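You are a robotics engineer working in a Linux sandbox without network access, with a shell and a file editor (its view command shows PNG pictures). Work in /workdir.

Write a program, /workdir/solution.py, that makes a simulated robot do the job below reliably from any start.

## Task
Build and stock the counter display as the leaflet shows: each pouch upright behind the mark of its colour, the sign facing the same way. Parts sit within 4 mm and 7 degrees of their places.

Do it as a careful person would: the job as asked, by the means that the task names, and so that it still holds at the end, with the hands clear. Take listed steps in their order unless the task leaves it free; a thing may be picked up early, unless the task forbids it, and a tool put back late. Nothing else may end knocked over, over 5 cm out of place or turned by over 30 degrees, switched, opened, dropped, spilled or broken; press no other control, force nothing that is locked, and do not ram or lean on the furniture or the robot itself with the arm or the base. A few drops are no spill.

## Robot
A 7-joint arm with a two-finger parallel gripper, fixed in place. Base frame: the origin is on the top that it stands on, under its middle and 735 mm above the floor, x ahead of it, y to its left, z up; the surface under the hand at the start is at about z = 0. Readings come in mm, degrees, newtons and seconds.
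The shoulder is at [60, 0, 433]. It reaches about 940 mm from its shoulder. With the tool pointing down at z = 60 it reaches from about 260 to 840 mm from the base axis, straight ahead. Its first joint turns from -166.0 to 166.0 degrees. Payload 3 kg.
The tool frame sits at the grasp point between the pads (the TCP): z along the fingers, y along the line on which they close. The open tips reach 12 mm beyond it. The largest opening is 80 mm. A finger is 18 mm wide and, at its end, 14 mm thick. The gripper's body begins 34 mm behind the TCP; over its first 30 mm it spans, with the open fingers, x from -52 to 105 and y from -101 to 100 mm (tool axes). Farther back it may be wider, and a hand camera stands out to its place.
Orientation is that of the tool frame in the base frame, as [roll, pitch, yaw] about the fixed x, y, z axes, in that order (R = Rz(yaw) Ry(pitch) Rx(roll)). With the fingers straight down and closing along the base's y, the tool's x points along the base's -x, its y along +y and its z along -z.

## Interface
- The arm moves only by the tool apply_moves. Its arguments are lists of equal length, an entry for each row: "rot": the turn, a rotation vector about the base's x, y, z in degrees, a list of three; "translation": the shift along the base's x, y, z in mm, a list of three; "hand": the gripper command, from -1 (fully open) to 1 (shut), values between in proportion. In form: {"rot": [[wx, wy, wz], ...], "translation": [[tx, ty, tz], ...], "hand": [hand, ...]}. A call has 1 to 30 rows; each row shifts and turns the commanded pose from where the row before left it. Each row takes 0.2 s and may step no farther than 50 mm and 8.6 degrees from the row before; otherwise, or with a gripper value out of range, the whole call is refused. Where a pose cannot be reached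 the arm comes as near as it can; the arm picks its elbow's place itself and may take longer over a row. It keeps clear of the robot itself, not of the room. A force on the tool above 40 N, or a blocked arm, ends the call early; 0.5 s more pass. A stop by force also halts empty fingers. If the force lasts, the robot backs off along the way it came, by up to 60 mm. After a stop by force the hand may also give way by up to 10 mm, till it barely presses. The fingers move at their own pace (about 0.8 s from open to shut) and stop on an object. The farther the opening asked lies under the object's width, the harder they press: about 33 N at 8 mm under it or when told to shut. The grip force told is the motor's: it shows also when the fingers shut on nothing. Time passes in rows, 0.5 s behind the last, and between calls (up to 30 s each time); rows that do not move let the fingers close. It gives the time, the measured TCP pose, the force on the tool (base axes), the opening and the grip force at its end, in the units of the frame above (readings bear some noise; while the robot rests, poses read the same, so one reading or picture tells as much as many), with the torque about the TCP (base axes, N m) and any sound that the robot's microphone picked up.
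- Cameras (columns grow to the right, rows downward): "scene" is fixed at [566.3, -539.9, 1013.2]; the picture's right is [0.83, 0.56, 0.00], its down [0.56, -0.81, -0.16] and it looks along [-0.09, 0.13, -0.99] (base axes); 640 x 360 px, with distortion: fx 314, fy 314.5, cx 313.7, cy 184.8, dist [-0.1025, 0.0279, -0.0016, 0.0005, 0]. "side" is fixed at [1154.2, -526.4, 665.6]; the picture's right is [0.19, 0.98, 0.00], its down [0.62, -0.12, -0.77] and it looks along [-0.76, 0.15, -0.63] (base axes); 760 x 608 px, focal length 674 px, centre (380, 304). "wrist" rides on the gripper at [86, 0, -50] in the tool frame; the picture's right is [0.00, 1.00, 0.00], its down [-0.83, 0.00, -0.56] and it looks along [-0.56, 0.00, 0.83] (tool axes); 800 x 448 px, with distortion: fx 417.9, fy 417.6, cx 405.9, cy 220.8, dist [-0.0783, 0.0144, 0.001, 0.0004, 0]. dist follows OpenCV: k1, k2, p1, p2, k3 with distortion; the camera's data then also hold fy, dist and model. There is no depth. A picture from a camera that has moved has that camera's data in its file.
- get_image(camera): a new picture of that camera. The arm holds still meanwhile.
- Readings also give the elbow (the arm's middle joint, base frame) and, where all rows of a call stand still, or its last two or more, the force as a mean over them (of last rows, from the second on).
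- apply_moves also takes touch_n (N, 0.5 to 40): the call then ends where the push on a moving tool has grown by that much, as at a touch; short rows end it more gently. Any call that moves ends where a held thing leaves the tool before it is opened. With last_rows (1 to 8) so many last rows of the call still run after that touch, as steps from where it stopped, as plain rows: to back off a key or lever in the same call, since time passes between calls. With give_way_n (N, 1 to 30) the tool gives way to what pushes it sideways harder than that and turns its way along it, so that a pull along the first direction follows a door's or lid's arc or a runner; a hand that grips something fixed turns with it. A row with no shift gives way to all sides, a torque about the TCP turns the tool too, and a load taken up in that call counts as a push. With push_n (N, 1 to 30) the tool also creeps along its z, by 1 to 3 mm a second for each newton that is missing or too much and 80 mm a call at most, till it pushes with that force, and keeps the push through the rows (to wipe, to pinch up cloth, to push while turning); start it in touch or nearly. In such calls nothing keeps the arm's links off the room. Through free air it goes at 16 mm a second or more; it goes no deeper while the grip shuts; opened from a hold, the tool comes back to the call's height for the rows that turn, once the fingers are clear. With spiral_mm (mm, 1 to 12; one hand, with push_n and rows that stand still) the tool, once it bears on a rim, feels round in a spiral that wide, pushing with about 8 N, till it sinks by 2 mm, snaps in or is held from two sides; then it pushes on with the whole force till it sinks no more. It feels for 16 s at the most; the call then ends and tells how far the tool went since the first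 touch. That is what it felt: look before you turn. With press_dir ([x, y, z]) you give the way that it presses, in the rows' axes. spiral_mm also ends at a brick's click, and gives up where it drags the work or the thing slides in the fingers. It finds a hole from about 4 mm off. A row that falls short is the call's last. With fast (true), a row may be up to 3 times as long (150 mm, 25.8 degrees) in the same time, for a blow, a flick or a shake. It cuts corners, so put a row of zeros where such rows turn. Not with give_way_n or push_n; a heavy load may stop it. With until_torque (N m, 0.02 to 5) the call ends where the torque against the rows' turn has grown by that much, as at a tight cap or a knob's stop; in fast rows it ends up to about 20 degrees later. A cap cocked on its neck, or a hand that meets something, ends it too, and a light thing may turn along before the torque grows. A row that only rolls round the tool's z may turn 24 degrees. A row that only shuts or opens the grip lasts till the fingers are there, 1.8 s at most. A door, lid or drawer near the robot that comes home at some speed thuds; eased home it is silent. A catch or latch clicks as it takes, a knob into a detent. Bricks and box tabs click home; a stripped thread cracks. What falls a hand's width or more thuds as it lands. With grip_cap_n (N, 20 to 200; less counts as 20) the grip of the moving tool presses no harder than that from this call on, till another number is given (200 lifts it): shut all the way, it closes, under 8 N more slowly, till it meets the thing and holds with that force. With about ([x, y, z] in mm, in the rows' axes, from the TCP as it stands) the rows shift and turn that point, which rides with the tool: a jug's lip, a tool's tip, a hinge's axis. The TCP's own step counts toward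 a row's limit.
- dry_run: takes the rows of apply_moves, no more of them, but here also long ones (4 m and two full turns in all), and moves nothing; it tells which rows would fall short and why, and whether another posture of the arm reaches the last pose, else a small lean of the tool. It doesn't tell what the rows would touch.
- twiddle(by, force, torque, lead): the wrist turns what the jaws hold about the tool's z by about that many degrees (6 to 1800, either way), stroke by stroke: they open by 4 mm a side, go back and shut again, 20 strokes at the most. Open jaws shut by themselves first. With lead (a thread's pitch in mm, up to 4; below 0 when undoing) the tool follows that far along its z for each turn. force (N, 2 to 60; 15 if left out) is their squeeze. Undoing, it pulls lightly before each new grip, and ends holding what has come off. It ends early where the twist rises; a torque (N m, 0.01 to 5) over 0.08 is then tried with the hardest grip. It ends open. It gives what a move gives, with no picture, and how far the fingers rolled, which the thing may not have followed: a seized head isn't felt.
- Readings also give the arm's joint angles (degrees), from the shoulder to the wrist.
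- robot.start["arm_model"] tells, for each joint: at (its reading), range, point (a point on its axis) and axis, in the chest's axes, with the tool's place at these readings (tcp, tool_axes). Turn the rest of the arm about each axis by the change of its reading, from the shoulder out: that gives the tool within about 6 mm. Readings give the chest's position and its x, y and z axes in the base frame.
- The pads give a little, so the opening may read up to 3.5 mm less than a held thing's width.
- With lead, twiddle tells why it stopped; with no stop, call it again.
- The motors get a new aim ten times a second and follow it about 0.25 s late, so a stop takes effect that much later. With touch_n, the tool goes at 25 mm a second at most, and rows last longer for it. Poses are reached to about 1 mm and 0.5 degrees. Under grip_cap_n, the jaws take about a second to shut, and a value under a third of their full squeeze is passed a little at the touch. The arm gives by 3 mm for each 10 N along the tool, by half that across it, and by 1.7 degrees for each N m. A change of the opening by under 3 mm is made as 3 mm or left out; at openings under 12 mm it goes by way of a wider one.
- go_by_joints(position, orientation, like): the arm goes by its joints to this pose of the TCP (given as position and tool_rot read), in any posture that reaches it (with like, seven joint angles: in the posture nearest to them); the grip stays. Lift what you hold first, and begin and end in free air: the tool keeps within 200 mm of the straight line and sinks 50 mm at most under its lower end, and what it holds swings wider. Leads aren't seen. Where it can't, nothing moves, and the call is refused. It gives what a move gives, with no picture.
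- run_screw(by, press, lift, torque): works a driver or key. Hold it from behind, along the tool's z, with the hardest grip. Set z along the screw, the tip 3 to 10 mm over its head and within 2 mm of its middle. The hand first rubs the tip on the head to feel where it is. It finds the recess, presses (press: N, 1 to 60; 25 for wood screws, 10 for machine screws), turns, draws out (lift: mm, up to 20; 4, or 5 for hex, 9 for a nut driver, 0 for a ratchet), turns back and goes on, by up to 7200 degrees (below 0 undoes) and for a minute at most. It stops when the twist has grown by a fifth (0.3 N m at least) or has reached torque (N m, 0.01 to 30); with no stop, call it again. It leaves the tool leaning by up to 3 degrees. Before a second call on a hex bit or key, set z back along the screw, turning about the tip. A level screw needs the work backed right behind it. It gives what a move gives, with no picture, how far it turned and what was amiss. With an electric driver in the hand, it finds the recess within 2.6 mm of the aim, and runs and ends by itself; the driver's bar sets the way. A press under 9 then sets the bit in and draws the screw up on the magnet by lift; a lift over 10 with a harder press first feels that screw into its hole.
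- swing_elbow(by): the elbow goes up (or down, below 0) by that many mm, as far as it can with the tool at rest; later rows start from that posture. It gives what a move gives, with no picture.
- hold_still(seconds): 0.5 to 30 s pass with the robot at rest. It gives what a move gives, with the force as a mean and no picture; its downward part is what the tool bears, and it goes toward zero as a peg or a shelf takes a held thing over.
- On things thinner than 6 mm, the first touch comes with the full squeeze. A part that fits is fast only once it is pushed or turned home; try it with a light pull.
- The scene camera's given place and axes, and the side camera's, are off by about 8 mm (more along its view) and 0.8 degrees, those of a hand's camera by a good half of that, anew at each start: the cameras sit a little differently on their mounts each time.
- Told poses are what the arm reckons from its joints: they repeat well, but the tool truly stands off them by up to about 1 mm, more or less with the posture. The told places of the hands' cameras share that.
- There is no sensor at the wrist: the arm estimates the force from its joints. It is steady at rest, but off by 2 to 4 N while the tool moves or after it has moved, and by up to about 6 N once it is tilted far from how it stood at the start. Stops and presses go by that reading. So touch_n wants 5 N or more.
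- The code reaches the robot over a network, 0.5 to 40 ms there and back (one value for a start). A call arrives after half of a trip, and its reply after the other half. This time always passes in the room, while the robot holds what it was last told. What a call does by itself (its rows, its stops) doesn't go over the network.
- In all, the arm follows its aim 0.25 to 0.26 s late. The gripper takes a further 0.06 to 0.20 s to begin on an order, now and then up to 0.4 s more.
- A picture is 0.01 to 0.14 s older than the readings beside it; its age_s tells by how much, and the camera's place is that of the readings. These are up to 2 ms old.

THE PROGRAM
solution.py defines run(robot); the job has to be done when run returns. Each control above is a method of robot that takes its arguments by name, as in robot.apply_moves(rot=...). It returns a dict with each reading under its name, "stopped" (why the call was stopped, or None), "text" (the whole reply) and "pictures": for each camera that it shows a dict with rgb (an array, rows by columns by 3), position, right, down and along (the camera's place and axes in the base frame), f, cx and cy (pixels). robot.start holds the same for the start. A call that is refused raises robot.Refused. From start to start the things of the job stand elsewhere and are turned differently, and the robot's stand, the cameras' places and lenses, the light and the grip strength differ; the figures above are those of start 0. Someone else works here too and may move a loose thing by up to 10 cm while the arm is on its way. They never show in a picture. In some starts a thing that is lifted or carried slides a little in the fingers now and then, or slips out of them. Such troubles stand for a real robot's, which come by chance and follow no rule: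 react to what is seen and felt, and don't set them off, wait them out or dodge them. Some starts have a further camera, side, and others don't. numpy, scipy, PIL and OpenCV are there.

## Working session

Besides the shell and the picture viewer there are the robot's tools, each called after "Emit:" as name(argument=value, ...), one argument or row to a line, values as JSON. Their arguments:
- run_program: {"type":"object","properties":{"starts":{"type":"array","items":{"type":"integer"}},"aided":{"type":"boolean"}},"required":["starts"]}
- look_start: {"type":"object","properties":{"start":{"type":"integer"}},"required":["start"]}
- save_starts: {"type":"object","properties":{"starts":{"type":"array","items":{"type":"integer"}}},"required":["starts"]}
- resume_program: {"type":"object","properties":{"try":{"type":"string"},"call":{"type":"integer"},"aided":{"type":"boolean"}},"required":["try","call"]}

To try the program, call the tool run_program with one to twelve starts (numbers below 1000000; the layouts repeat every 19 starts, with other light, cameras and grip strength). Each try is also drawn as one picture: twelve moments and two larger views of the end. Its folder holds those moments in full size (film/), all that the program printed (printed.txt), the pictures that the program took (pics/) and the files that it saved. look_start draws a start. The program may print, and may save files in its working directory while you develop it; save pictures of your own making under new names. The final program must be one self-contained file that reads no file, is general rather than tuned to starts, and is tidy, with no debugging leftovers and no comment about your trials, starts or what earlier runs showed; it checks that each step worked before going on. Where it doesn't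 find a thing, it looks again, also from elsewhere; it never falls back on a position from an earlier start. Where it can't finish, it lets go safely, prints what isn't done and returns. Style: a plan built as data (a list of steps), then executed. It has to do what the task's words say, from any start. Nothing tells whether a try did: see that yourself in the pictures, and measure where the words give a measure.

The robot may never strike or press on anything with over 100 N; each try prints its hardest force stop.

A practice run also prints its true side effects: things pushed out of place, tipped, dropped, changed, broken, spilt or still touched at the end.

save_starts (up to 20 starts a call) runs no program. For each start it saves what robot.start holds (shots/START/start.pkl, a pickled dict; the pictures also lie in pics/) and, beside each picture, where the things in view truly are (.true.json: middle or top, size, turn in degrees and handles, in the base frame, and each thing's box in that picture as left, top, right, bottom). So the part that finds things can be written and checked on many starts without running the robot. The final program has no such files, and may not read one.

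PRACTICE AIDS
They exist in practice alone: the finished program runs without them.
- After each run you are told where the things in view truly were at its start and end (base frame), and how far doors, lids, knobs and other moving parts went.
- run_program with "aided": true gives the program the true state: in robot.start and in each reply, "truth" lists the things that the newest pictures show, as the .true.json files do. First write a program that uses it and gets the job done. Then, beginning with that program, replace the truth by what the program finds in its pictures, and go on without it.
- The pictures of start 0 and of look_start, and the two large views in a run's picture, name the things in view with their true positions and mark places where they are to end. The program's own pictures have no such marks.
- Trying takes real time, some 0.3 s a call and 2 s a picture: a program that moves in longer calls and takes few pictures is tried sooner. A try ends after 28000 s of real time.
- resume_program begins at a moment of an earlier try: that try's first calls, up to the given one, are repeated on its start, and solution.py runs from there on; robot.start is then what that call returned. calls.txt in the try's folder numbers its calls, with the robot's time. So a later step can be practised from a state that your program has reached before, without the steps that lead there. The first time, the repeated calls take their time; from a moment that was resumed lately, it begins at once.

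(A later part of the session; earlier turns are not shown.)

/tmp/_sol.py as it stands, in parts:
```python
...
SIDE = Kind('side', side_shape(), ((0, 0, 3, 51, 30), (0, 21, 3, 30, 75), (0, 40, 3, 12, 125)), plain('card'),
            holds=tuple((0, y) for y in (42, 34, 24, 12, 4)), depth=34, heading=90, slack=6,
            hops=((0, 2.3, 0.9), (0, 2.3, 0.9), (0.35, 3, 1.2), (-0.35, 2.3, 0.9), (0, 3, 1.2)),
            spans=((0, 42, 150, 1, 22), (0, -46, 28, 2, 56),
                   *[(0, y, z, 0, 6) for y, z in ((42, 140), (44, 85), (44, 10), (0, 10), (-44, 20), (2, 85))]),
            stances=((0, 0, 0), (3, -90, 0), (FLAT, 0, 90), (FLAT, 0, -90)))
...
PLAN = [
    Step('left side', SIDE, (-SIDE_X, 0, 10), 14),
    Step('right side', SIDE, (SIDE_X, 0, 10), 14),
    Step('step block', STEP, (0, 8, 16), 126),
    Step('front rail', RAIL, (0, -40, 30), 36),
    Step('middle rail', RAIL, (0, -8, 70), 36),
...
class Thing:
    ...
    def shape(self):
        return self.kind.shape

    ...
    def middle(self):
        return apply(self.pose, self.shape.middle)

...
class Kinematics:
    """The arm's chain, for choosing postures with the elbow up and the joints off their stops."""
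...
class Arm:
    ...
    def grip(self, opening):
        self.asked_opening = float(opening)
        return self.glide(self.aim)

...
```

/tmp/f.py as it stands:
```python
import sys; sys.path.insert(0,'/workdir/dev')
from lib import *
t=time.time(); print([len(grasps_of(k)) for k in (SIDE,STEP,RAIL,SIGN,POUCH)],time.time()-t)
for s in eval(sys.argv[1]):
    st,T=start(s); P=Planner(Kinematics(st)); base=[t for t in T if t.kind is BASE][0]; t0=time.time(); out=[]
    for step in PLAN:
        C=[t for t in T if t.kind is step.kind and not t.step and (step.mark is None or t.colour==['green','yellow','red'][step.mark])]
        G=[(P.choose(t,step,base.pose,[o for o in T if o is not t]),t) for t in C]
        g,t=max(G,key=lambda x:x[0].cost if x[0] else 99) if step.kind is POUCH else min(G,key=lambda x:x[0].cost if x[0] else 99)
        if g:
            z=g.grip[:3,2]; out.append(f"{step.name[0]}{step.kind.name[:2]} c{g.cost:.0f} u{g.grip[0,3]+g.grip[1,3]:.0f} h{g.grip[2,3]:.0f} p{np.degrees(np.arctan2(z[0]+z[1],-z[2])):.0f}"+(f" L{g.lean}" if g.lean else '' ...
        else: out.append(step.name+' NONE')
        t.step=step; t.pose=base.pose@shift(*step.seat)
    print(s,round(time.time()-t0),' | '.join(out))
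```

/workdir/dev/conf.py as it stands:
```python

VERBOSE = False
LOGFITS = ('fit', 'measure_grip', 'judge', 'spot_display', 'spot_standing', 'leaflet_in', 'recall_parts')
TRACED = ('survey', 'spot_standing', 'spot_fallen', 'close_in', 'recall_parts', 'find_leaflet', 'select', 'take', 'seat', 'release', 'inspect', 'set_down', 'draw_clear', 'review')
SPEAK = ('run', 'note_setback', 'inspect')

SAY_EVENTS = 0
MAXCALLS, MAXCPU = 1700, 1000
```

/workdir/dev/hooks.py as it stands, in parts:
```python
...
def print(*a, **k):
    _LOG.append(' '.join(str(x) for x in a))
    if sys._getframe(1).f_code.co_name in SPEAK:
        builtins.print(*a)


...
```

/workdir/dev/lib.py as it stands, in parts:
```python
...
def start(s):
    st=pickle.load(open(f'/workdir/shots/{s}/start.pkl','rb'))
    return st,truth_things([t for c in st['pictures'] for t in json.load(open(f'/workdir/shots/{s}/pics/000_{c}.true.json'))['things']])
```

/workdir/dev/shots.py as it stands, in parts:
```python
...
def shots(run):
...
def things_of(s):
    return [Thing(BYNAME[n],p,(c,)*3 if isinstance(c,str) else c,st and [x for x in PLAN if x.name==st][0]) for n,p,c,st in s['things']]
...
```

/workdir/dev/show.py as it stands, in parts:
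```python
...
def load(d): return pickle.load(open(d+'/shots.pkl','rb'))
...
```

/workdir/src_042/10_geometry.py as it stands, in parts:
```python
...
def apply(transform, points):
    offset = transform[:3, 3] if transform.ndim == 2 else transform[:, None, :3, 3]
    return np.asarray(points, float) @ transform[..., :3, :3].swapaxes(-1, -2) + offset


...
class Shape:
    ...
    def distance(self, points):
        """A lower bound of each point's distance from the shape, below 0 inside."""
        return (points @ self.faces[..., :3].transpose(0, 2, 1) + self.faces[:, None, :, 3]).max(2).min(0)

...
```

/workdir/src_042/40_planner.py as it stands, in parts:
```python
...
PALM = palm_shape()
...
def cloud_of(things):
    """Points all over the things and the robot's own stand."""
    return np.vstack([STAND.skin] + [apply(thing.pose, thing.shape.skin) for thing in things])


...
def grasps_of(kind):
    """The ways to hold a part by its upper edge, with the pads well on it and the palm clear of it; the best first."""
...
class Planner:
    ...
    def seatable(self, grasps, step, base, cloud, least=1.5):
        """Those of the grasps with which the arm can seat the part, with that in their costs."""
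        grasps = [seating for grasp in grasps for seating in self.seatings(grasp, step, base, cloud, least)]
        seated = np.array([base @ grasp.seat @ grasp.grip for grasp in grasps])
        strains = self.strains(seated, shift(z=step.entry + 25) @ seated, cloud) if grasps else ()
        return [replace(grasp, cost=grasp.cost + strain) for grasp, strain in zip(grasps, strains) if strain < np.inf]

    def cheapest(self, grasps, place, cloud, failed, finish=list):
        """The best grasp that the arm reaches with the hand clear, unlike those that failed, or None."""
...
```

```bash
cd /workdir; sed -n 215,375p src/40_planner.py | grep -n "def \|class " ; grep -n "def palm_shape" -A16 src/10_geometry.py;  grep -n "def side_shape" -A16 src/10_geometry.py; cat > /tmp/g2.py <<'E'
import sys; sys.path.insert(0,'/workdir/dev')
from shots import *
st=pickle.load(open('/workdir/shots/323/start.pkl','rb')); P=Planner(Kinematics(st))
G=[g for g in grasps_of(SIDE) if not any(g.lean)]
lens=np.array([86,0,-50.])
for g in G[:28]:
    print(g.grip[:3,3],'pitch %.0f'%np.degrees(np.arcsin(g.grip[1,2])),'back' if g.grip[1,0]>0 else 'front','cost %.1f'%g.cost,'lens %.1f'%SIDE.shape.distance(apply(g.grip,lens[None]))[0],'palm %.1f'%PALM.distance(apply(inv(g.grip),SIDE.shape.skin)).min())
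for run,n,step in (('050/323',31,PLAN[1]),('050/323',19,PLAN[0]),('050/343',32,PLAN[1]),('050/343',23,PLAN[0])):
    S=shots(run); T=things_of(S[n]); base=T[0]
    for part in [t for t in T if t.kind is SIDE and not t.step]:
        cloud=cloud_of([t for t in T if t is not part]); out=[]
        for g in G[:60]:
            b=P.cheapest([g],part.pose,cloud,(),lambda batch:P.seatable(batch,step,base.pose,cloud))
            if b: out.append((round(float(b.cost),1),float(g.grip[1,3]),round(float(g.grip[2,3])),round(np.degrees(np.arcsin(g.grip[1,2]))),'back' if g.grip[1,0]>0 else 'front'))
        print(run,step.name,part.middle.round(),sorted(out)[:12])
E
python3 /tmp/g2.py
```

```text
26:    def park(self, part, grip, opening, step, base, others, ground):
39:    def strokes(self, thing, way, cloud):
57:    def slides(thing, others, ground):
64:        def hindrance(way):
80:    def drag(self, thing, step, base, others, ground):
87:        def worth(way):
100:    def climb(self, tool, joints, hand, cloud, height):
121:    def arch(self, start, goal, hand, cloud, least):
130:    def straight(self, start, goal, joints, hand, cloud):
140:    def vantages(self, target, distance, headings, camera, hand, cloud, count, over):
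204:def palm_shape():
205-    """The hand without its fingers: body, counter block, wrist, camera and the camera's stalk."""
206-    camera = apply(shift(86, 0, -50) @ spin(y=-34), box((-17, 17), (-17, 17), (-32, 0)))
207-    stalk = np.vstack([box((22,), (-7, 7), (-103, -87)), box((92,), (-7, 7), (-81, -65))])
208-    return Shape([box((-24, 24), (-101, 100), (-110, -34)), box((-52, -22), (-20, 20), (-95, -34)),
209-                  box((-50, 50), (-101, 50), (-260, -100)), camera, stalk])
143:def side_shape():
144-    def notch(y, top):
145-        return [(y - 5.5, top), (y - 3.45, top - 2), (y - 3.45, top - 18),
146-                (y + 3.45, top - 18), (y + 3.45, top - 2), (y + 5.5, top)]
147-
148-    notches = notch(-40, 56) + notch(-8, 96) + notch(24, 131.2) + notch(40, 168)
149-    return extrusion([(-53, 0), (-53, 52.5), (-50, 56)] + notches + [(50, 168), (53, 165), (53, 0)], 6, 0)
150-
151-
152-def board_shape(height):
153-    """A rail or the sign: a board with two notches in its lower edge."""
154-    half = [(89.3, 0), (91.3, 2), (91.3, 18), (99.5, 18), (99.5, 2), (101.5, 0),
155-            (110, 0), (110, height - 3), (107, height)]
156-    return extrusion(half + [(-x, z) for x, z in half[::-1]], 6, 1)
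157-
158-
159-def step_shape():
[  0.  42. 146.] pitch 0 front cost 0.3 lens 50.3 palm 12.0
[  0.  42. 146.] pitch -0 back cost 0.3 lens 75.0 palm 12.0
[  0.    42.   147.14] pitch -8 front cost 0.6 lens 54.7 palm 12.2
[  0.    42.   147.14] pitch 8 front cost 0.6 lens 37.9 palm 12.3
[  0.    42.   147.14] pitch 8 back cost 0.6 lens 70.2 palm 12.3
[  0.    42.   147.14] pitch -8 back cost 0.6 lens 81.1 palm 12.2
[  0.   42.  149.5] pitch 0 front cost 0.7 lens 52.8 palm 15.5
[  0.   42.  149.5] pitch -0 back cost 0.7 lens 77.4 palm 15.5
[  0.    42.   150.64] pitch -8 front cost 1.1 lens 54.7 palm 15.7
[  0.    42.   150.64] pitch 8 front cost 1.1 lens 40.4 palm 15.8
[  0.    42.   150.64] pitch 8 back cost 1.1 lens 70.2 palm 15.8
[  0.    42.   150.64] pitch -8 back cost 1.1 lens 81.1 palm 15.7
[  0.    42.   147.92] pitch 15 front cost 1.1 lens 40.5 palm 12.7
[  0.    42.   147.92] pitch 15 back cost 1.1 lens 62.1 palm 12.7
[  0.    42.   147.92] pitch -15 front cost 1.2 lens 46.6 palm 12.5
[  0.    42.   147.92] pitch -15 back cost 1.2 lens 85.0 palm 12.5
[  0.  42. 153.] pitch 0 front cost 1.2 lens 55.3 palm 19.0
[  0.  42. 153.] pitch -0 back cost 1.2 lens 78.0 palm 19.0
[  0.    12.   108.42] pitch 15 back cost 1.4 lens 30.5 palm 4.3
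[  0.    42.   154.14] pitch -8 front cost 1.6 lens 54.7 palm 19.2
[  0.    42.   154.14] pitch -8 back cost 1.6 lens 81.1 palm 19.2
[  0.    42.   154.14] pitch 8 front cost 1.6 lens 42.9 palm 19.2
[  0.    42.   154.14] pitch 8 back cost 1.6 lens 70.2 palm 19.2
[  0.    42.   151.42] pitch -15 front cost 1.7 lens 46.6 palm 15.9
[  0.    42.   151.42] pitch 15 front cost 1.7 lens 40.5 palm 16.0
[  0.    42.   151.42] pitch 15 back cost 1.7 lens 62.1 palm 16.0
[  0.    42.   151.42] pitch -15 back cost 1.7 lens 85.0 palm 15.9
[  0.   42.  156.5] pitch 0 front cost 1.8 lens 57.8 palm 22.5
050/323 right side [ 153. -217.   90.] [(5.4, 4.0, 95, 22, 'back'), (6.9, 12.0, 109, 22, 'back')]
050/323 left side [ 242. -211.   90.] [(2.5, 4.0, 95, 22, 'back'), (2.9, 12.0, 109, 22, 'back'), (3.5, 4.0, 98, 15, 'back'), (4.0, 12.0, 108, 15, 'back'), (4.2, 4.0, 102, 15, 'back'), (4.5, 12.0, 112, 15, 'back'), (5.1, 12.0, 115, 15, 'back'), (5.7, 42.0, 148, 22, 'back'), (6.1, 4.0, 101, 8, 'back'), (7.7, 42.0, 148, 22, 'front')]
050/323 left side [ 153. -217.   90.] [(5.4, 4.0, 95, 22, 'back'), (6.9, 12.0, 109, 22, 'back')]
050/343 right side [  56. -220.   90.] []
050/343 left side [  56. -220.   90.] []
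050/343 left side [ 146. -217.   90.] [(5.5, 4.0, 95, 22, 'back')]
```

```bash
cd /workdir; ls; wc -l src/*.py; cat dev/build.sh
```

```text
__pycache__
dev
pics
runs
shots
solution.py
src
src_016
src_026
src_035
src_039
src_042
start0
tab.py
    33 src/00_head.py
   209 src/10_geometry.py
   291 src/20_vision.py
   145 src/25_kinds.py
   195 src/30_arm.py
   375 src/40_planner.py
   146 src/50_finding.py
   139 src/55_astray.py
   706 src/60_job.py
  2239 total
#!/bin/bash
# usage: build.sh [final | extra dev files...]
cd /workdir
if [ "$1" = final ]; then cat src/*.py > solution.py; else
{ cat src/*.py; cat dev/conf.py dev/hooks.py; for f in "$@"; do cat dev/$f.py; done; } > solution.py; fi
python3 -m py_compile solution.py && wc -l solution.py
```

```bash
cd /workdir; cat src/00_head.py src/10_geometry.py src/20_vision.py
```

```text
"""Builds and stocks the counter display.  Lengths are in mm, angles in degrees, forces in N."""
import math
from collections import Counter, defaultdict
from dataclasses import dataclass, replace
from functools import lru_cache
from itertools import islice, permutations, product

import cv2
import numpy as np
from numpy.linalg import inv
from scipy.optimize import least_squares
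from scipy.spatial import ConvexHull, cKDTree
from scipy.spatial.transform import Rotation

SIDE_X = 95.2
MARK_X = (-59.1, 0.0, 59.1)
EDGE_NOISE = 0.5
PITCHES = (0, -8, 8, -15, 15, -22, 22, -29, 29, -36, 36, -43, 43)
LEANS = (0, 5, -5, 10, -10, 15, -15)
TOUCH = 7.0
FLAT = 14.0         # the cost of laying a part down, after which it has to be stood up yet
IDLE = 6.0          # the cost of setting a fallen part down in the same stance as before
CARRY = 205.0       # a part that is carried so high clears all but the leaflet and the sign
CRUISE = 300.0      # nothing on the counter, the leaflet included, is this tall
COLOURS = {         # hue, its tolerance, and the purity from which a colour counts
    'red': (2, 14, 0.48), 'yellow': (45, 13, 0.57), 'green': (122, 40, 0.3),
    'pink': (335, 19, 0.35), 'blue': (217, 28, 0.38),
}
TINTS = {           # log(red / green) and log(green / blue), and their tolerances
    'counter': (0.18, 0.22, 0.06, 0.085), 'paper': (0.06, 0.07, 0.08, 0.09), 'card': (0.25, 0.47, 0.11, 0.17),
}
ROOM_TINT = (0.12, 0.14)    # the median tint in a picture of the room without a colour cast
FLAVOURS = ('green', 'yellow', 'red')


# ---------------------------------------------------------------- geometry

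def unit(vector):
    return np.asarray(vector, float) / np.linalg.norm(vector)


def wrap(angle):
    return (angle + 180) % 360 - 180


def pose(turn, place):
    result = np.eye(4)
    result[:3, :3], result[:3, 3] = turn, place
    return result


def shift(x=0.0, y=0.0, z=0.0):
    return pose(np.eye(3), (x, y, z))


def spin(x=0.0, y=0.0, z=0.0):
    """A turn by a rotation vector in degrees."""
    return pose(Rotation.from_rotvec((x, y, z), degrees=True).as_matrix(), 0)


def nudge(change):
    """The pose for a shift and a rotation vector, or the poses for rows of them."""
    change = np.asarray(change, float)
    result = np.tile(np.eye(4), change.shape[:-1] + (1, 1))
    result[..., :3, :3] = Rotation.from_rotvec(change[..., 3:], degrees=True).as_matrix()
    result[..., :3, 3] = change[..., :3]
    return result


def nudges(axis, amounts):
    """Poses for shifts along an axis (0 to 2) or turns about it (3 to 5)."""
    return nudge(np.outer(amounts, np.eye(6)[axis]))


def difference(origin, other):
    """The shift and the turn that lead from one pose to another, in the first one's axes."""
    step = inv(origin) @ other
    return np.r_[step[:3, 3], Rotation.from_matrix(step[:3, :3]).as_rotvec(degrees=True)]


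def apply(transform, points):
    offset = transform[:3, 3] if transform.ndim == 2 else transform[:, None, :3, 3]
    return np.asarray(points, float) @ transform[..., :3, :3].swapaxes(-1, -2) + offset


def yaw_of(transform):
    return np.degrees(np.arctan2(transform[1, 0], transform[0, 0]))


def levelled(place, height):
    return shift(*place[:2, 3], height) @ spin(z=yaw_of(place))


def hand_turn(heading, pitch=0.0):
    """Fingers down and the hand camera looking toward heading; pitch swings the fingertips that way."""
    return spin(z=heading) @ spin(y=180 - pitch)


def tilt_of(place):
    return np.degrees(np.arccos(np.clip(place[..., 2, 2], -1, 1)))


def box(*axes):
    return np.array(list(product(*axes)), float)


def outline(corners):
    return [(corner, corners[(i + 1) % len(corners)]) for i, corner in enumerate(corners)]


class Shape:
    """Convex solids (for hiding and clearance) and the edges that show in pictures.

    The edges of a labelled shape run counterclockwise round patches of vivid colour.
    """

    def __init__(self, solids, edges=(), labelled=False, spacing=5):
        self.labelled = labelled
        hulls = [ConvexHull(corners) for corners in solids]
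        faces = [np.unique(hull.equations.round(6), axis=0) for hull in hulls]
        self.faces = np.array([np.resize(face, (max(map(len, faces)), 4)) for face in faces])
        self.corners = np.vstack(solids)
        self.hull = self.corners[ConvexHull(self.corners).vertices]
        self.middle = (self.corners.min(0) + self.corners.max(0)) / 2
        self.half = self.corners.max(0) - self.middle
        self.radius = np.linalg.norm(self.corners - self.middle, axis=1).max()
        skin = []
        for hull in hulls:
            for a, b, c in hull.points[hull.simplices]:
                count = int(max(np.linalg.norm(b - a), np.linalg.norm(c - a)) / 0.6 / spacing) + 1
                u, v = np.array([(i, j) for i in range(count + 1) for j in range(count + 1 - i)]).T / count
                skin.append(a + np.outer(u, b - a) + np.outer(v, c - a))
        skin = np.vstack([self.corners] + skin)
        self.skin = skin[np.unique((skin / spacing).round(), axis=0, return_index=True)[1]]
        samples = []
        for number, (a, b) in enumerate(np.array(edges, float)):
            length = np.linalg.norm(b - a)
            count = max(2, int(length / 3.5))
            for share in (np.arange(count) + 1) / (count + 1):
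                samples.append((*(a + share * (b - a)), *(b - a) / length, number))
        samples = np.array(samples).reshape(-1, 7)
        self.points, self.tangents, self.edge_numbers = samples[:, :3], samples[:, 3:6], samples[:, 6]

    def distance(self, points):
        """A lower bound of each point's distance from the shape, below 0 inside."""
        return (points @ self.faces[..., :3].transpose(0, 2, 1) + self.faces[:, None, :, 3]).max(2).min(0)

    def entry(self, eye, points, grown=0.0):
        """At what share of its length each line from the eye to a point enters the shape; inf if it doesn't."""
        near = (self.faces[..., :3] @ eye + self.faces[..., 3] - grown)[:, None]
        far = points @ self.faces[..., :3].transpose(0, 2, 1) + self.faces[:, None, :, 3] - grown
        with np.errstate(divide='ignore', invalid='ignore'):
            crossing = near / (near - far)
        enters = np.where(near > 0, np.where(far > 0, 2, crossing), 0).max(2)
        leaves = np.where((far > 0) & (near <= 0), crossing, 1).min(2)
        return np.where(enters < leaves, enters, np.inf).min(0)


def extrusion(profile, thickness, axis):
    """An upright profile, drawn out along x (axis 0) or y (axis 1)."""
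    def corner(u, z, side):
        return (side * thickness / 2, u, z) if axis == 0 else (u, side * thickness / 2, z)

    sides = outline(profile)
    cuts = sorted({u for u, _ in profile})
    solids = []
    for left, right in zip(cuts, cuts[1:]):
        spans = [sorted(side) for side in sides if min(side)[0] <= left and max(side)[0] >= right]
        solids.append([corner(u, np.interp(u, *zip(*span)), side)
                       for span in spans for u in (left, right) for side in (-1, 1)])
    edges = [(corner(*a, side), corner(*b, side)) for a, b in sides for side in (-1, 1) if math.dist(a, b) > 3]
    edges += [(corner(*a, -1), corner(*a, 1)) for a in profile]
    return Shape(solids, edges)


def side_shape():
    def notch(y, top):
        return [(y - 5.5, top), (y - 3.45, top - 2), (y - 3.45, top - 18),
                (y + 3.45, top - 18), (y + 3.45, top - 2), (y + 5.5, top)]

    notches = notch(-40, 56) + notch(-8, 96) + notch(24, 131.2) + notch(40, 168)
    return extrusion([(-53, 0), (-53, 52.5), (-50, 56)] + notches + [(50, 168), (53, 165), (53, 0)], 6, 0)


def board_shape(height):
    """A rail or the sign: a board with two notches in its lower edge."""
    half = [(89.3, 0), (91.3, 2), (91.3, 18), (99.5, 18), (99.5, 2), (101.5, 0),
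            (110, 0), (110, height - 3), (107, height)]
    return extrusion(half + [(-x, z) for x, z in half[::-1]], 6, 1)


def step_shape():
    return extrusion([(-18.8, 0), (-18.8, 48), (13.2, 48), (13.2, 61.8), (18.8, 61.8), (18.8, 0)], 180.6, 0)


def pouch_shape():
    """The film is clear, so only the two labels give edges."""
    body = box((-27.5, 27.5), (-10.5, 10.5), (0, 56))
    roof = np.vstack([box((-27.5, 27.5), (-10.5, 10.5), (56,)), box((-27.5, 27.5), (-0.4, 0.4), (80,))])
    fin = box((-27.5, 27.5), (-0.4, 0.4), (80, 92))
    end = [(22.3, 1, 81.3), (22.3, 4.9, 71.4), (22.3, 9.9, 61.5)]
    label = [(-22.3, 1, 81.3)] + end + [(-x, y, z) for x, y, z in end[:0:-1]]
    return Shape([body, roof, fin], outline(label) + outline(apply(spin(z=180), label)), labelled=True)


def base_shape():
    inner, outer, end, front, back, top = SIDE_X - 3.4, SIDE_X + 3.4, 53.5, -11.9, 27.9, 24
    solids = [box((-inner, inner), (-66, front), (0, top)), box((-inner, inner), (back, 66), (0, top)),
              box((-inner, inner), (front - 1, back + 1), (0, 16))]
    edges = outline([(-118, -66, top), (118, -66, top), (118, 66, top), (-118, 66, top)])
    edges += [((-inner, y, z), (inner, y, z)) for y in (front, back) for z in (16, top)]
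    for s in (-1, 1):
        solids += [box((s * outer, s * 118), (-66, 66), (0, top))]
        solids += [box((s * (inner - 1), s * (outer + 1)), (y * end, y * 66), (0, top)) for y in (-1, 1)]
        slot = [(inner, front), (inner, -end), (outer, -end), (outer, end), (inner, end), (inner, back)]
        edges += outline([(s * x, y, top) for x, y in slot])[:-1]
    for x in MARK_X:
        edges += outline([(x - 26, -63.6, 24.6), (x + 26, -63.6, 24.6), (x + 26, -46.6, 24.6), (x - 26, -46.6, 24.6)])
    return Shape(solids, edges)


def leaflet_shape(margin):
    sheet = np.array([(-210 - margin, 0, 0), (210 + margin, 0, 0), (210 + margin, 186, 265), (-210 - margin, 186, 265)])
    return Shape([np.vstack([sheet - (0, margin, 0), sheet + (0, 2 + margin, 0)])], outline(sheet), spacing=12)


@lru_cache(maxsize=None)
def finger_shape(opening):
    solids = []
    for s in (-1, 1):
        y = s * opening / 2
        solids += [box((-9, 9), (y, y + s * 14), (-8, 12)),
                   np.vstack([box((-9, 9), (y, y + s * 15), (-6,)), box((-11, 11), (y, y + s * 27), (-24, -34))])]
    return Shape(solids)


def palm_shape():
    """The hand without its fingers: body, counter block, wrist, camera and the camera's stalk."""
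    camera = apply(shift(86, 0, -50) @ spin(y=-34), box((-17, 17), (-17, 17), (-32, 0)))
    stalk = np.vstack([box((22,), (-7, 7), (-103, -87)), box((92,), (-7, 7), (-81, -65))])
    return Shape([box((-24, 24), (-101, 100), (-110, -34)), box((-52, -22), (-20, 20), (-95, -34)),
                  box((-50, 50), (-101, 50), (-260, -100)), camera, stalk])


# ---------------------------------------------------------------- pictures and edge fitting

# Doubts for edge fits: shifts along and turns about the x, y and z of a part or, for a held one, of the tool.
STILL = (1.5, 1.5, 0.6, 0.3, 0.3, 0.7)
NUDGED = (2.5, 2.5, 0.6, 0.3, 0.3, 1)
ACROSS = (0.3, 1.2, 0.4, 0.3, 0.3, 0.7)
REGISTERED = (1, 1, 1, 0.1, 0.1, 0.1)
ADRIFT = (1.5, 1.5, 1.5, 2, 2, 2)
ROUGH = (7, 7, 10, 1.2, 1.2, 3)
FIRM = (0.8, 1.2, 0.6, 0.4, 0.4, 0.4)
SLID = (1, 1.2, 6, 0.6, 3, 0.5)
SWUNG = (3, 1.2, 6, 0.6, 14, 0.5)
TWISTED = (3, 3, 3, 6, 5, 4)


def sample(image, pixels):
    return cv2.remap(image, pixels.astype(np.float32), None, cv2.INTER_CUBIC, borderMode=cv2.BORDER_REPLICATE)


class View:
    """One picture with its camera.  eye is the camera's pose: x right, y down, z along the view."""

    def __init__(self, picture, cast=(0, 0)):
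        self.rgb = np.asarray(picture['rgb'])
        axes = Rotation.from_matrix(np.array([picture[key] for key in ('right', 'down', 'along')]).T).as_matrix()
        self.told = pose(axes, picture['position'])
        self.eye = self.told
        self.focal = np.array([picture['f'], picture.get('fy', picture['f'])])
        self.centre = np.array([picture['cx'], picture['cy']])
        self.lens = picture.get('dist', [0] * 5)
        self.size = np.array(self.rgb.shape[1::-1])
        self.tool = None
        self.opening = None
        self.carried = []
        self.balance(cast)

    def balance(self, cast):
        """Takes a colour cast out, and finds each pixel's tint and its vividness with thin lettering filled in."""
        self.smooth = cv2.GaussianBlur(np.float32(self.rgb * np.exp([-cast[0], 0, cast[1]])), (0, 0), 0.6)
        self.tint = -np.diff(np.log(cv2.GaussianBlur(self.smooth, (0, 0), 1).clip(0) + 8))
        purity = 1 - (self.smooth.min(2) + 8) / (self.smooth.max(2) + 8)
        self.vividness = cv2.morphologyEx(purity, cv2.MORPH_CLOSE, cv2.getStructuringElement(cv2.MORPH_ELLIPSE, (7, 7)))
        self.likenesses = {}

    def likeness(self, colour, strength=1.0):
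        """How well each pixel shows a colour, from 0 to 1.  With less strength, paler shades count as well."""
        if (colour, strength) in self.likenesses:
            return self.likenesses[colour, strength]
        if colour in TINTS:
            off = (self.tint - TINTS[colour][:2]) / TINTS[colour][2:]
            likeness = np.exp(-0.7 * (off ** 4).sum(2))
        else:
            hue, width, purity = COLOURS[colour]
            hues = cv2.cvtColor(self.smooth, cv2.COLOR_RGB2HSV)[..., 0]
            pure = np.clip(0.5 + (self.vividness - strength * purity) / 0.16, 0, 1)
            likeness = np.exp(-(wrap(hues - hue) / width) ** 4) * pure
        return self.likenesses.setdefault((colour, strength), likeness.astype(np.float32))

    def project(self, points, eye=None):
        """Pixels of the points; those behind or far beside the camera land outside the picture."""
        local = apply(inv(self.eye if eye is None else eye), points)
        depth = np.maximum(local[..., 2], 1e-3)
        x, y = np.clip(local[..., 0] / depth, -1.6, 1.6), np.clip(local[..., 1] / depth, -1.6, 1.6)
        k1, k2, p1, p2, k3 = self.lens
        r2 = x * x + y * y
        gain = 1 + r2 * (k1 + r2 * (k2 + r2 * k3))
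        bent = np.stack([x * gain + 2 * p1 * x * y + p2 * (r2 + 2 * x * x),
                         y * gain + 2 * p2 * x * y + p1 * (r2 + 2 * y * y)], -1)
        return bent * self.focal + self.centre

    def contains(self, pixels, margin=5):
        return ((pixels > margin) & (pixels < self.size - 1 - margin)).all(-1)

    def blocked(self, points, others, shape=None):
        """At what share of its length each line of sight meets the hand, its load or another thing; inf if not."""
        blockers = [(other.shape, other.pose, 0.8) for other in (*others, *self.carried)]
        if shape is not None:
            blockers.append((*shape, -0.1))
        if self.tool is not None:
            blockers.append((finger_shape(round(self.opening)), self.tool, 2.0))
        shares = np.full(len(points), np.inf)
        for blocker, place, grown in blockers:
            back = inv(place)
            local, eye = apply(back, points), apply(back, self.eye[:3, 3])
            ray = local - eye
            share = np.clip(ray @ (blocker.middle - eye) / (ray * ray).sum(1), 0, 1)
            close = np.linalg.norm(eye + share[:, None] * ray - blocker.middle, axis=1) < blocker.radius + 3
            if close.any():
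                shares[close] = np.minimum(shares[close], blocker.entry(eye, local[close], grown))
        return shares

    def open_to(self, points, shape=None, others=()):
        """Which points are in the picture and not hidden."""
        seen = self.contains(self.project(points))
        seen[seen] = np.isinf(self.blocked(points[seen], others, shape))
        return seen

    def depths(self, things):
        """How far along the view the things are at each pixel; inf where there is none."""
        grid = np.stack(np.meshgrid(*[np.arange(1.5, size, 4) for size in self.size]), -1)
        bent = ((grid - self.centre) / self.focal).reshape(-1, 1, 2)
        flat = cv2.undistortPoints(bent, np.eye(3), np.array(self.lens, float))
        shares = self.blocked(apply(self.eye, 2000 * np.c_[flat[:, 0], np.ones(len(flat))]), things)
        return 2000 * shares.reshape(grid.shape[:2]).repeat(4, 0).repeat(4, 1)[:self.size[1], :self.size[0]]


class Probes:
    """Short scans across the edges that a thing should show in a view."""

    def __init__(self, view, shape, place, chosen, reach):
        self.view, self.reach = view, reach
        self.local = shape.points[chosen]
        points = apply(place, self.local)
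        self.pixels = view.project(points)
        along = view.project(points + shape.tangents[chosen] @ place[:3, :3].T) - self.pixels
        along /= np.linalg.norm(along, axis=1, keepdims=True) + 1e-9
        self.normals = along[:, ::-1] * (-1, 1)
        self.weights = self.uncrowded(shape.edge_numbers[chosen])
        steps = np.arange(-reach - 1, reach + 1.1, 0.5)
        line = self.pixels[:, None] + steps[:, None] * self.normals[:, None]
        image = view.vividness if shape.labelled else view.smooth
        scan = sum(sample(image, line + k * along[:, None]) for k in (-1.5, 0, 1.5)) / 3
        if shape.labelled:
            slope = 6 * (scan[:, :-2] - scan[:, 2:]).clip(0)
        else:
            scan /= 2 * np.sqrt(scan.mean((1, 2), keepdims=True).clip(0) + 20)
            slope = np.linalg.norm(scan[:, 2:] - scan[:, :-2], axis=2)
        before, self.slope, after = slope[:, :-2], slope[:, 1:-1], slope[:, 2:]
        floor = max(0.1, 2.2 * np.percentile(slope, 30))
        self.peaks = (self.slope > before) & (self.slope >= after) & (self.slope > floor)
        self.strength = np.where(self.peaks, self.slope / (self.slope + 3 * floor), 0)
        self.offsets = steps[2:-2] + 0.25 * (before - after) / np.minimum(before - 2 * self.slope + after, -1e-6)

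    def uncrowded(self, edge_numbers):
        """Less weight where a parallel edge lies so close that the two blur into one."""
        weights = np.ones(len(self.pixels))
        a, b = cKDTree(self.pixels).query_pairs(9, output_type='ndarray').T
        across = np.abs(((self.pixels[a] - self.pixels[b]) * self.normals[a]).sum(1))
        parallel = np.abs((self.normals[a] * self.normals[b]).sum(1)) > 0.95
        crowded = (edge_numbers[a] != edge_numbers[b]) & parallel & (across < 3.2)
        weights[a[crowded]] = weights[b[crowded]] = 0.15
        return weights

    def slopes(self, transforms):
        """How far each edge moves across itself under each of these changed poses (thing, eye)."""
        moved = [self.view.project(apply(place, self.local), eye) for place, eye in transforms]
        return ((np.array(moved) - self.pixels) * self.normals).sum(2).T

    def votes(self, offsets, blur):
        """The support for each column of trial offsets."""
        width = np.arange(-int(4 * blur) - 1, int(4 * blur) + 2)
        table = np.zeros_like(self.strength)
        padded = np.pad(self.strength, ((0, 0), (len(width) // 2,) * 2))
        for start, k in enumerate(width):
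            np.maximum(table, padded[:, start:start + table.shape[1]] * np.exp(-(k / 2 / blur) ** 2 / 2), out=table)
        table[:, [0, -1]] = 0
        index = np.clip(np.rint(2 * (offsets + self.reach)), 0, table.shape[1] - 1).astype(int)
        return self.weights @ np.take_along_axis(table, index, 1)

    def nearest(self, blur):
        """The offset of the likeliest edge in each scan, and its weight (0 where there is none)."""
        score = np.where(self.peaks, np.sqrt(self.slope) * np.exp(-(self.offsets / blur) ** 2 / 2), 0)
        rows, best = np.arange(len(score)), score.argmax(1)
        return self.offsets[rows, best], self.strength[rows, best] * self.weights

    def found(self):
        return (self.peaks & (np.abs(self.offsets) < 0.9)).any(1)


@dataclass
class Fit:
    pose: np.ndarray
    support: float = 0.0    # the share of the expected edges that are there
    count: float = 0.0      # how many edge points were expected
    ends: float = 0.0       # the same share for the edges that fix the place along the pivot's x
    witnesses: int = 0      # in how many views some of its edges are there

    def good(self, support=0.6, count=25):
        return self.support >= support and self.count >= count

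    def ample(self):
        """Whether it rests on enough to tell of a part that was not known to be there."""
        return self.count > 45 and self.witnesses > 1


def probe(views, shape, place, others, reach, shown=None):
    """Probes for each view, and which edge points they stand for."""
    if shown is None:
        shown = [view.open_to(apply(place, shape.points), (shape, place), others) for view in views]
    return [Probes(view, shape, place, chosen, reach) for view, chosen in zip(views, shown) if chosen.sum() > 3], shown


def fit_edges(views, shape, place, doubt, others=(), pivot=None):
    """Moves a shape from a guessed pose till its edges lie on those in the views.

    doubt holds the guess's standard deviations: shifts along and turns about the axes of pivot,
    a pose in the shape's frame.
    """
    doubt = np.maximum(np.array(doubt, float), 1e-4)
    pivot = shift(*shape.middle) if pivot is None else pivot
    change, width = np.zeros(6), 1.0
    random = np.random.default_rng(0)

    def placed(step):
        return place @ pivot @ nudge(step) @ inv(pivot)

    def linear(probes):
        return probes.slopes([(placed(change + 0.01 * axis), None) for axis in np.eye(6)]) / 0.01

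    for _ in range(4):
        scans, _ = probe(views, shape, placed(change), others, 1)
        if not scans:
            return Fit(place)
        slopes = [linear(scan) for scan in scans]
        sway = np.percentile(np.linalg.norm(np.vstack(slopes) * doubt * width, axis=1), 70)
        if sway < 1:
            break
        scans, _ = probe(views, shape, placed(change), others, int(min(3 * sway + 3, 70)))
        trials, scale = random.normal(size=(1500, 6)) * doubt * width, width
        for _ in range(3):
            trials[0] = 0 if scale == width else trials[0]
            score = sum(scan.votes(slope @ trials.T, max(0.7, sway * scale / width / 5))
                        for scan, slope in zip(scans, slopes))
            score = score / (score.max() + 1e-9) - 0.004 * (((change + trials) / doubt) ** 2).sum(1)
            leaders = trials[np.argsort(-score)[:20]]
            scale *= 0.4
            trials = np.vstack([leaders, np.repeat(leaders, 30, 0) + random.normal(size=(600, 6)) * doubt * scale])
        change, width = change + leaders[0], width * 0.3
    shown = None
    for blur in (2.5, 2.0, 1.5, 1.2, 1.0, 1.0):
        scans, shown = probe(views, shape, placed(change), others, 5, shown)
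        if not scans:
            return Fit(place)
        slopes = np.vstack([linear(scan) for scan in scans])
        offsets, weights = np.hstack([scan.nearest(blur) for scan in scans])
        step = np.zeros(6)
        for _ in range(4):
            trust = weights / (1 + ((offsets - slopes @ step) / (0.4 * blur)) ** 2) ** 2 / EDGE_NOISE ** 2
            normal = slopes.T * trust @ slopes + np.diag(doubt ** -2)
            step = np.linalg.solve(normal, slopes.T @ (trust * offsets) - change / doubt ** 2)
        change += step
    weights, found = np.hstack([(scan.weights, scan.found()) for scan in scans])
    across = weights * (np.abs(slopes[:, 0]) > 0.3 * np.linalg.norm(slopes[:, :3], axis=1))
    return Fit(placed(change), weights @ found / weights.sum(), weights.sum(), across @ found / (across.sum() + 1),
               sum(scan.weights @ scan.found() > 2 + 0.2 * scan.weights.sum() for scan in scans))


def fit_widely(view, shape, place):
    """The best fit from starts all round a guessed pose."""
    best = Fit(place)
    for x, y in sorted(product(range(-40, 41, 20), repeat=2), key=np.linalg.norm):
        fit = fit_edges([view], shape, shift(x, y) @ place, ROUGH)
        fit = fit_edges([view], shape, fit.pose, (1, 1, 2, 0.5, 0.5, 0.3))
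        best = fit if fit.good(best.support, 150) else best
        if best.good(0.85):
            break
    return best


def calibrate(views, shape, place):
    """Fits the hand camera's offset on its mount and a level shape's pose to views from all round.

    Some views must show the shape off their middle, or a turn of the camera passes for one of the shape.
    Returns the offset, the pose, and the worst view's share of edges that are where they should be.
    """
    fits, sightings = [fit_widely(view, shape, place) for view in views], []
    for view, fit in zip(views, fits):
        if fit.good(max(0.6, np.median([other.support for other in fits]) - 0.2)):
            scan, = probe([view], shape, fit.pose, (), 5)[0]
            offsets, weights = scan.nearest(1.0)
            sightings.append((scan, offsets, weights / (1 + (offsets / 0.4) ** 2) ** 2))
    if len(sightings) < 3:
        return np.eye(4), place, 0.0
    doubt = np.r_[6, 6, 12, 1, 1, 1, 20, 20, 0.7, 0.1, 0.1, 5, ([0.3] * 3 + [0.03] * 3) * len(sightings)]
    level = shift(*place[:2, 3]) @ spin(z=yaw_of(place))

    def misfits(values):
        return [scan.slopes([(level @ nudge(values[6:12]), scan.view.told @ nudge(values[:6]) @ nudge(wobble))])[:, 0]
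                - offsets for (scan, offsets, _), wobble in zip(sightings, values[12:].reshape(-1, 6))]

    def cost(values):
        edges = [misfit * np.sqrt(weights) / EDGE_NOISE for misfit, (_, _, weights) in zip(misfits(values), sightings)]
        return np.hstack(edges + [values / doubt])

    values = least_squares(cost, np.zeros(len(doubt)), x_scale=doubt, max_nfev=12).x
    wobble = np.abs(values[12:] / doubt[12:]).max()
    shares = [np.average(np.abs(misfit) < 1, weights=weights)
              for misfit, (_, _, weights) in zip(misfits(values), sightings)]
    return nudge(values[:6]), level @ nudge(values[6:12]), min(shares) if wobble < 6 else 0.0
```

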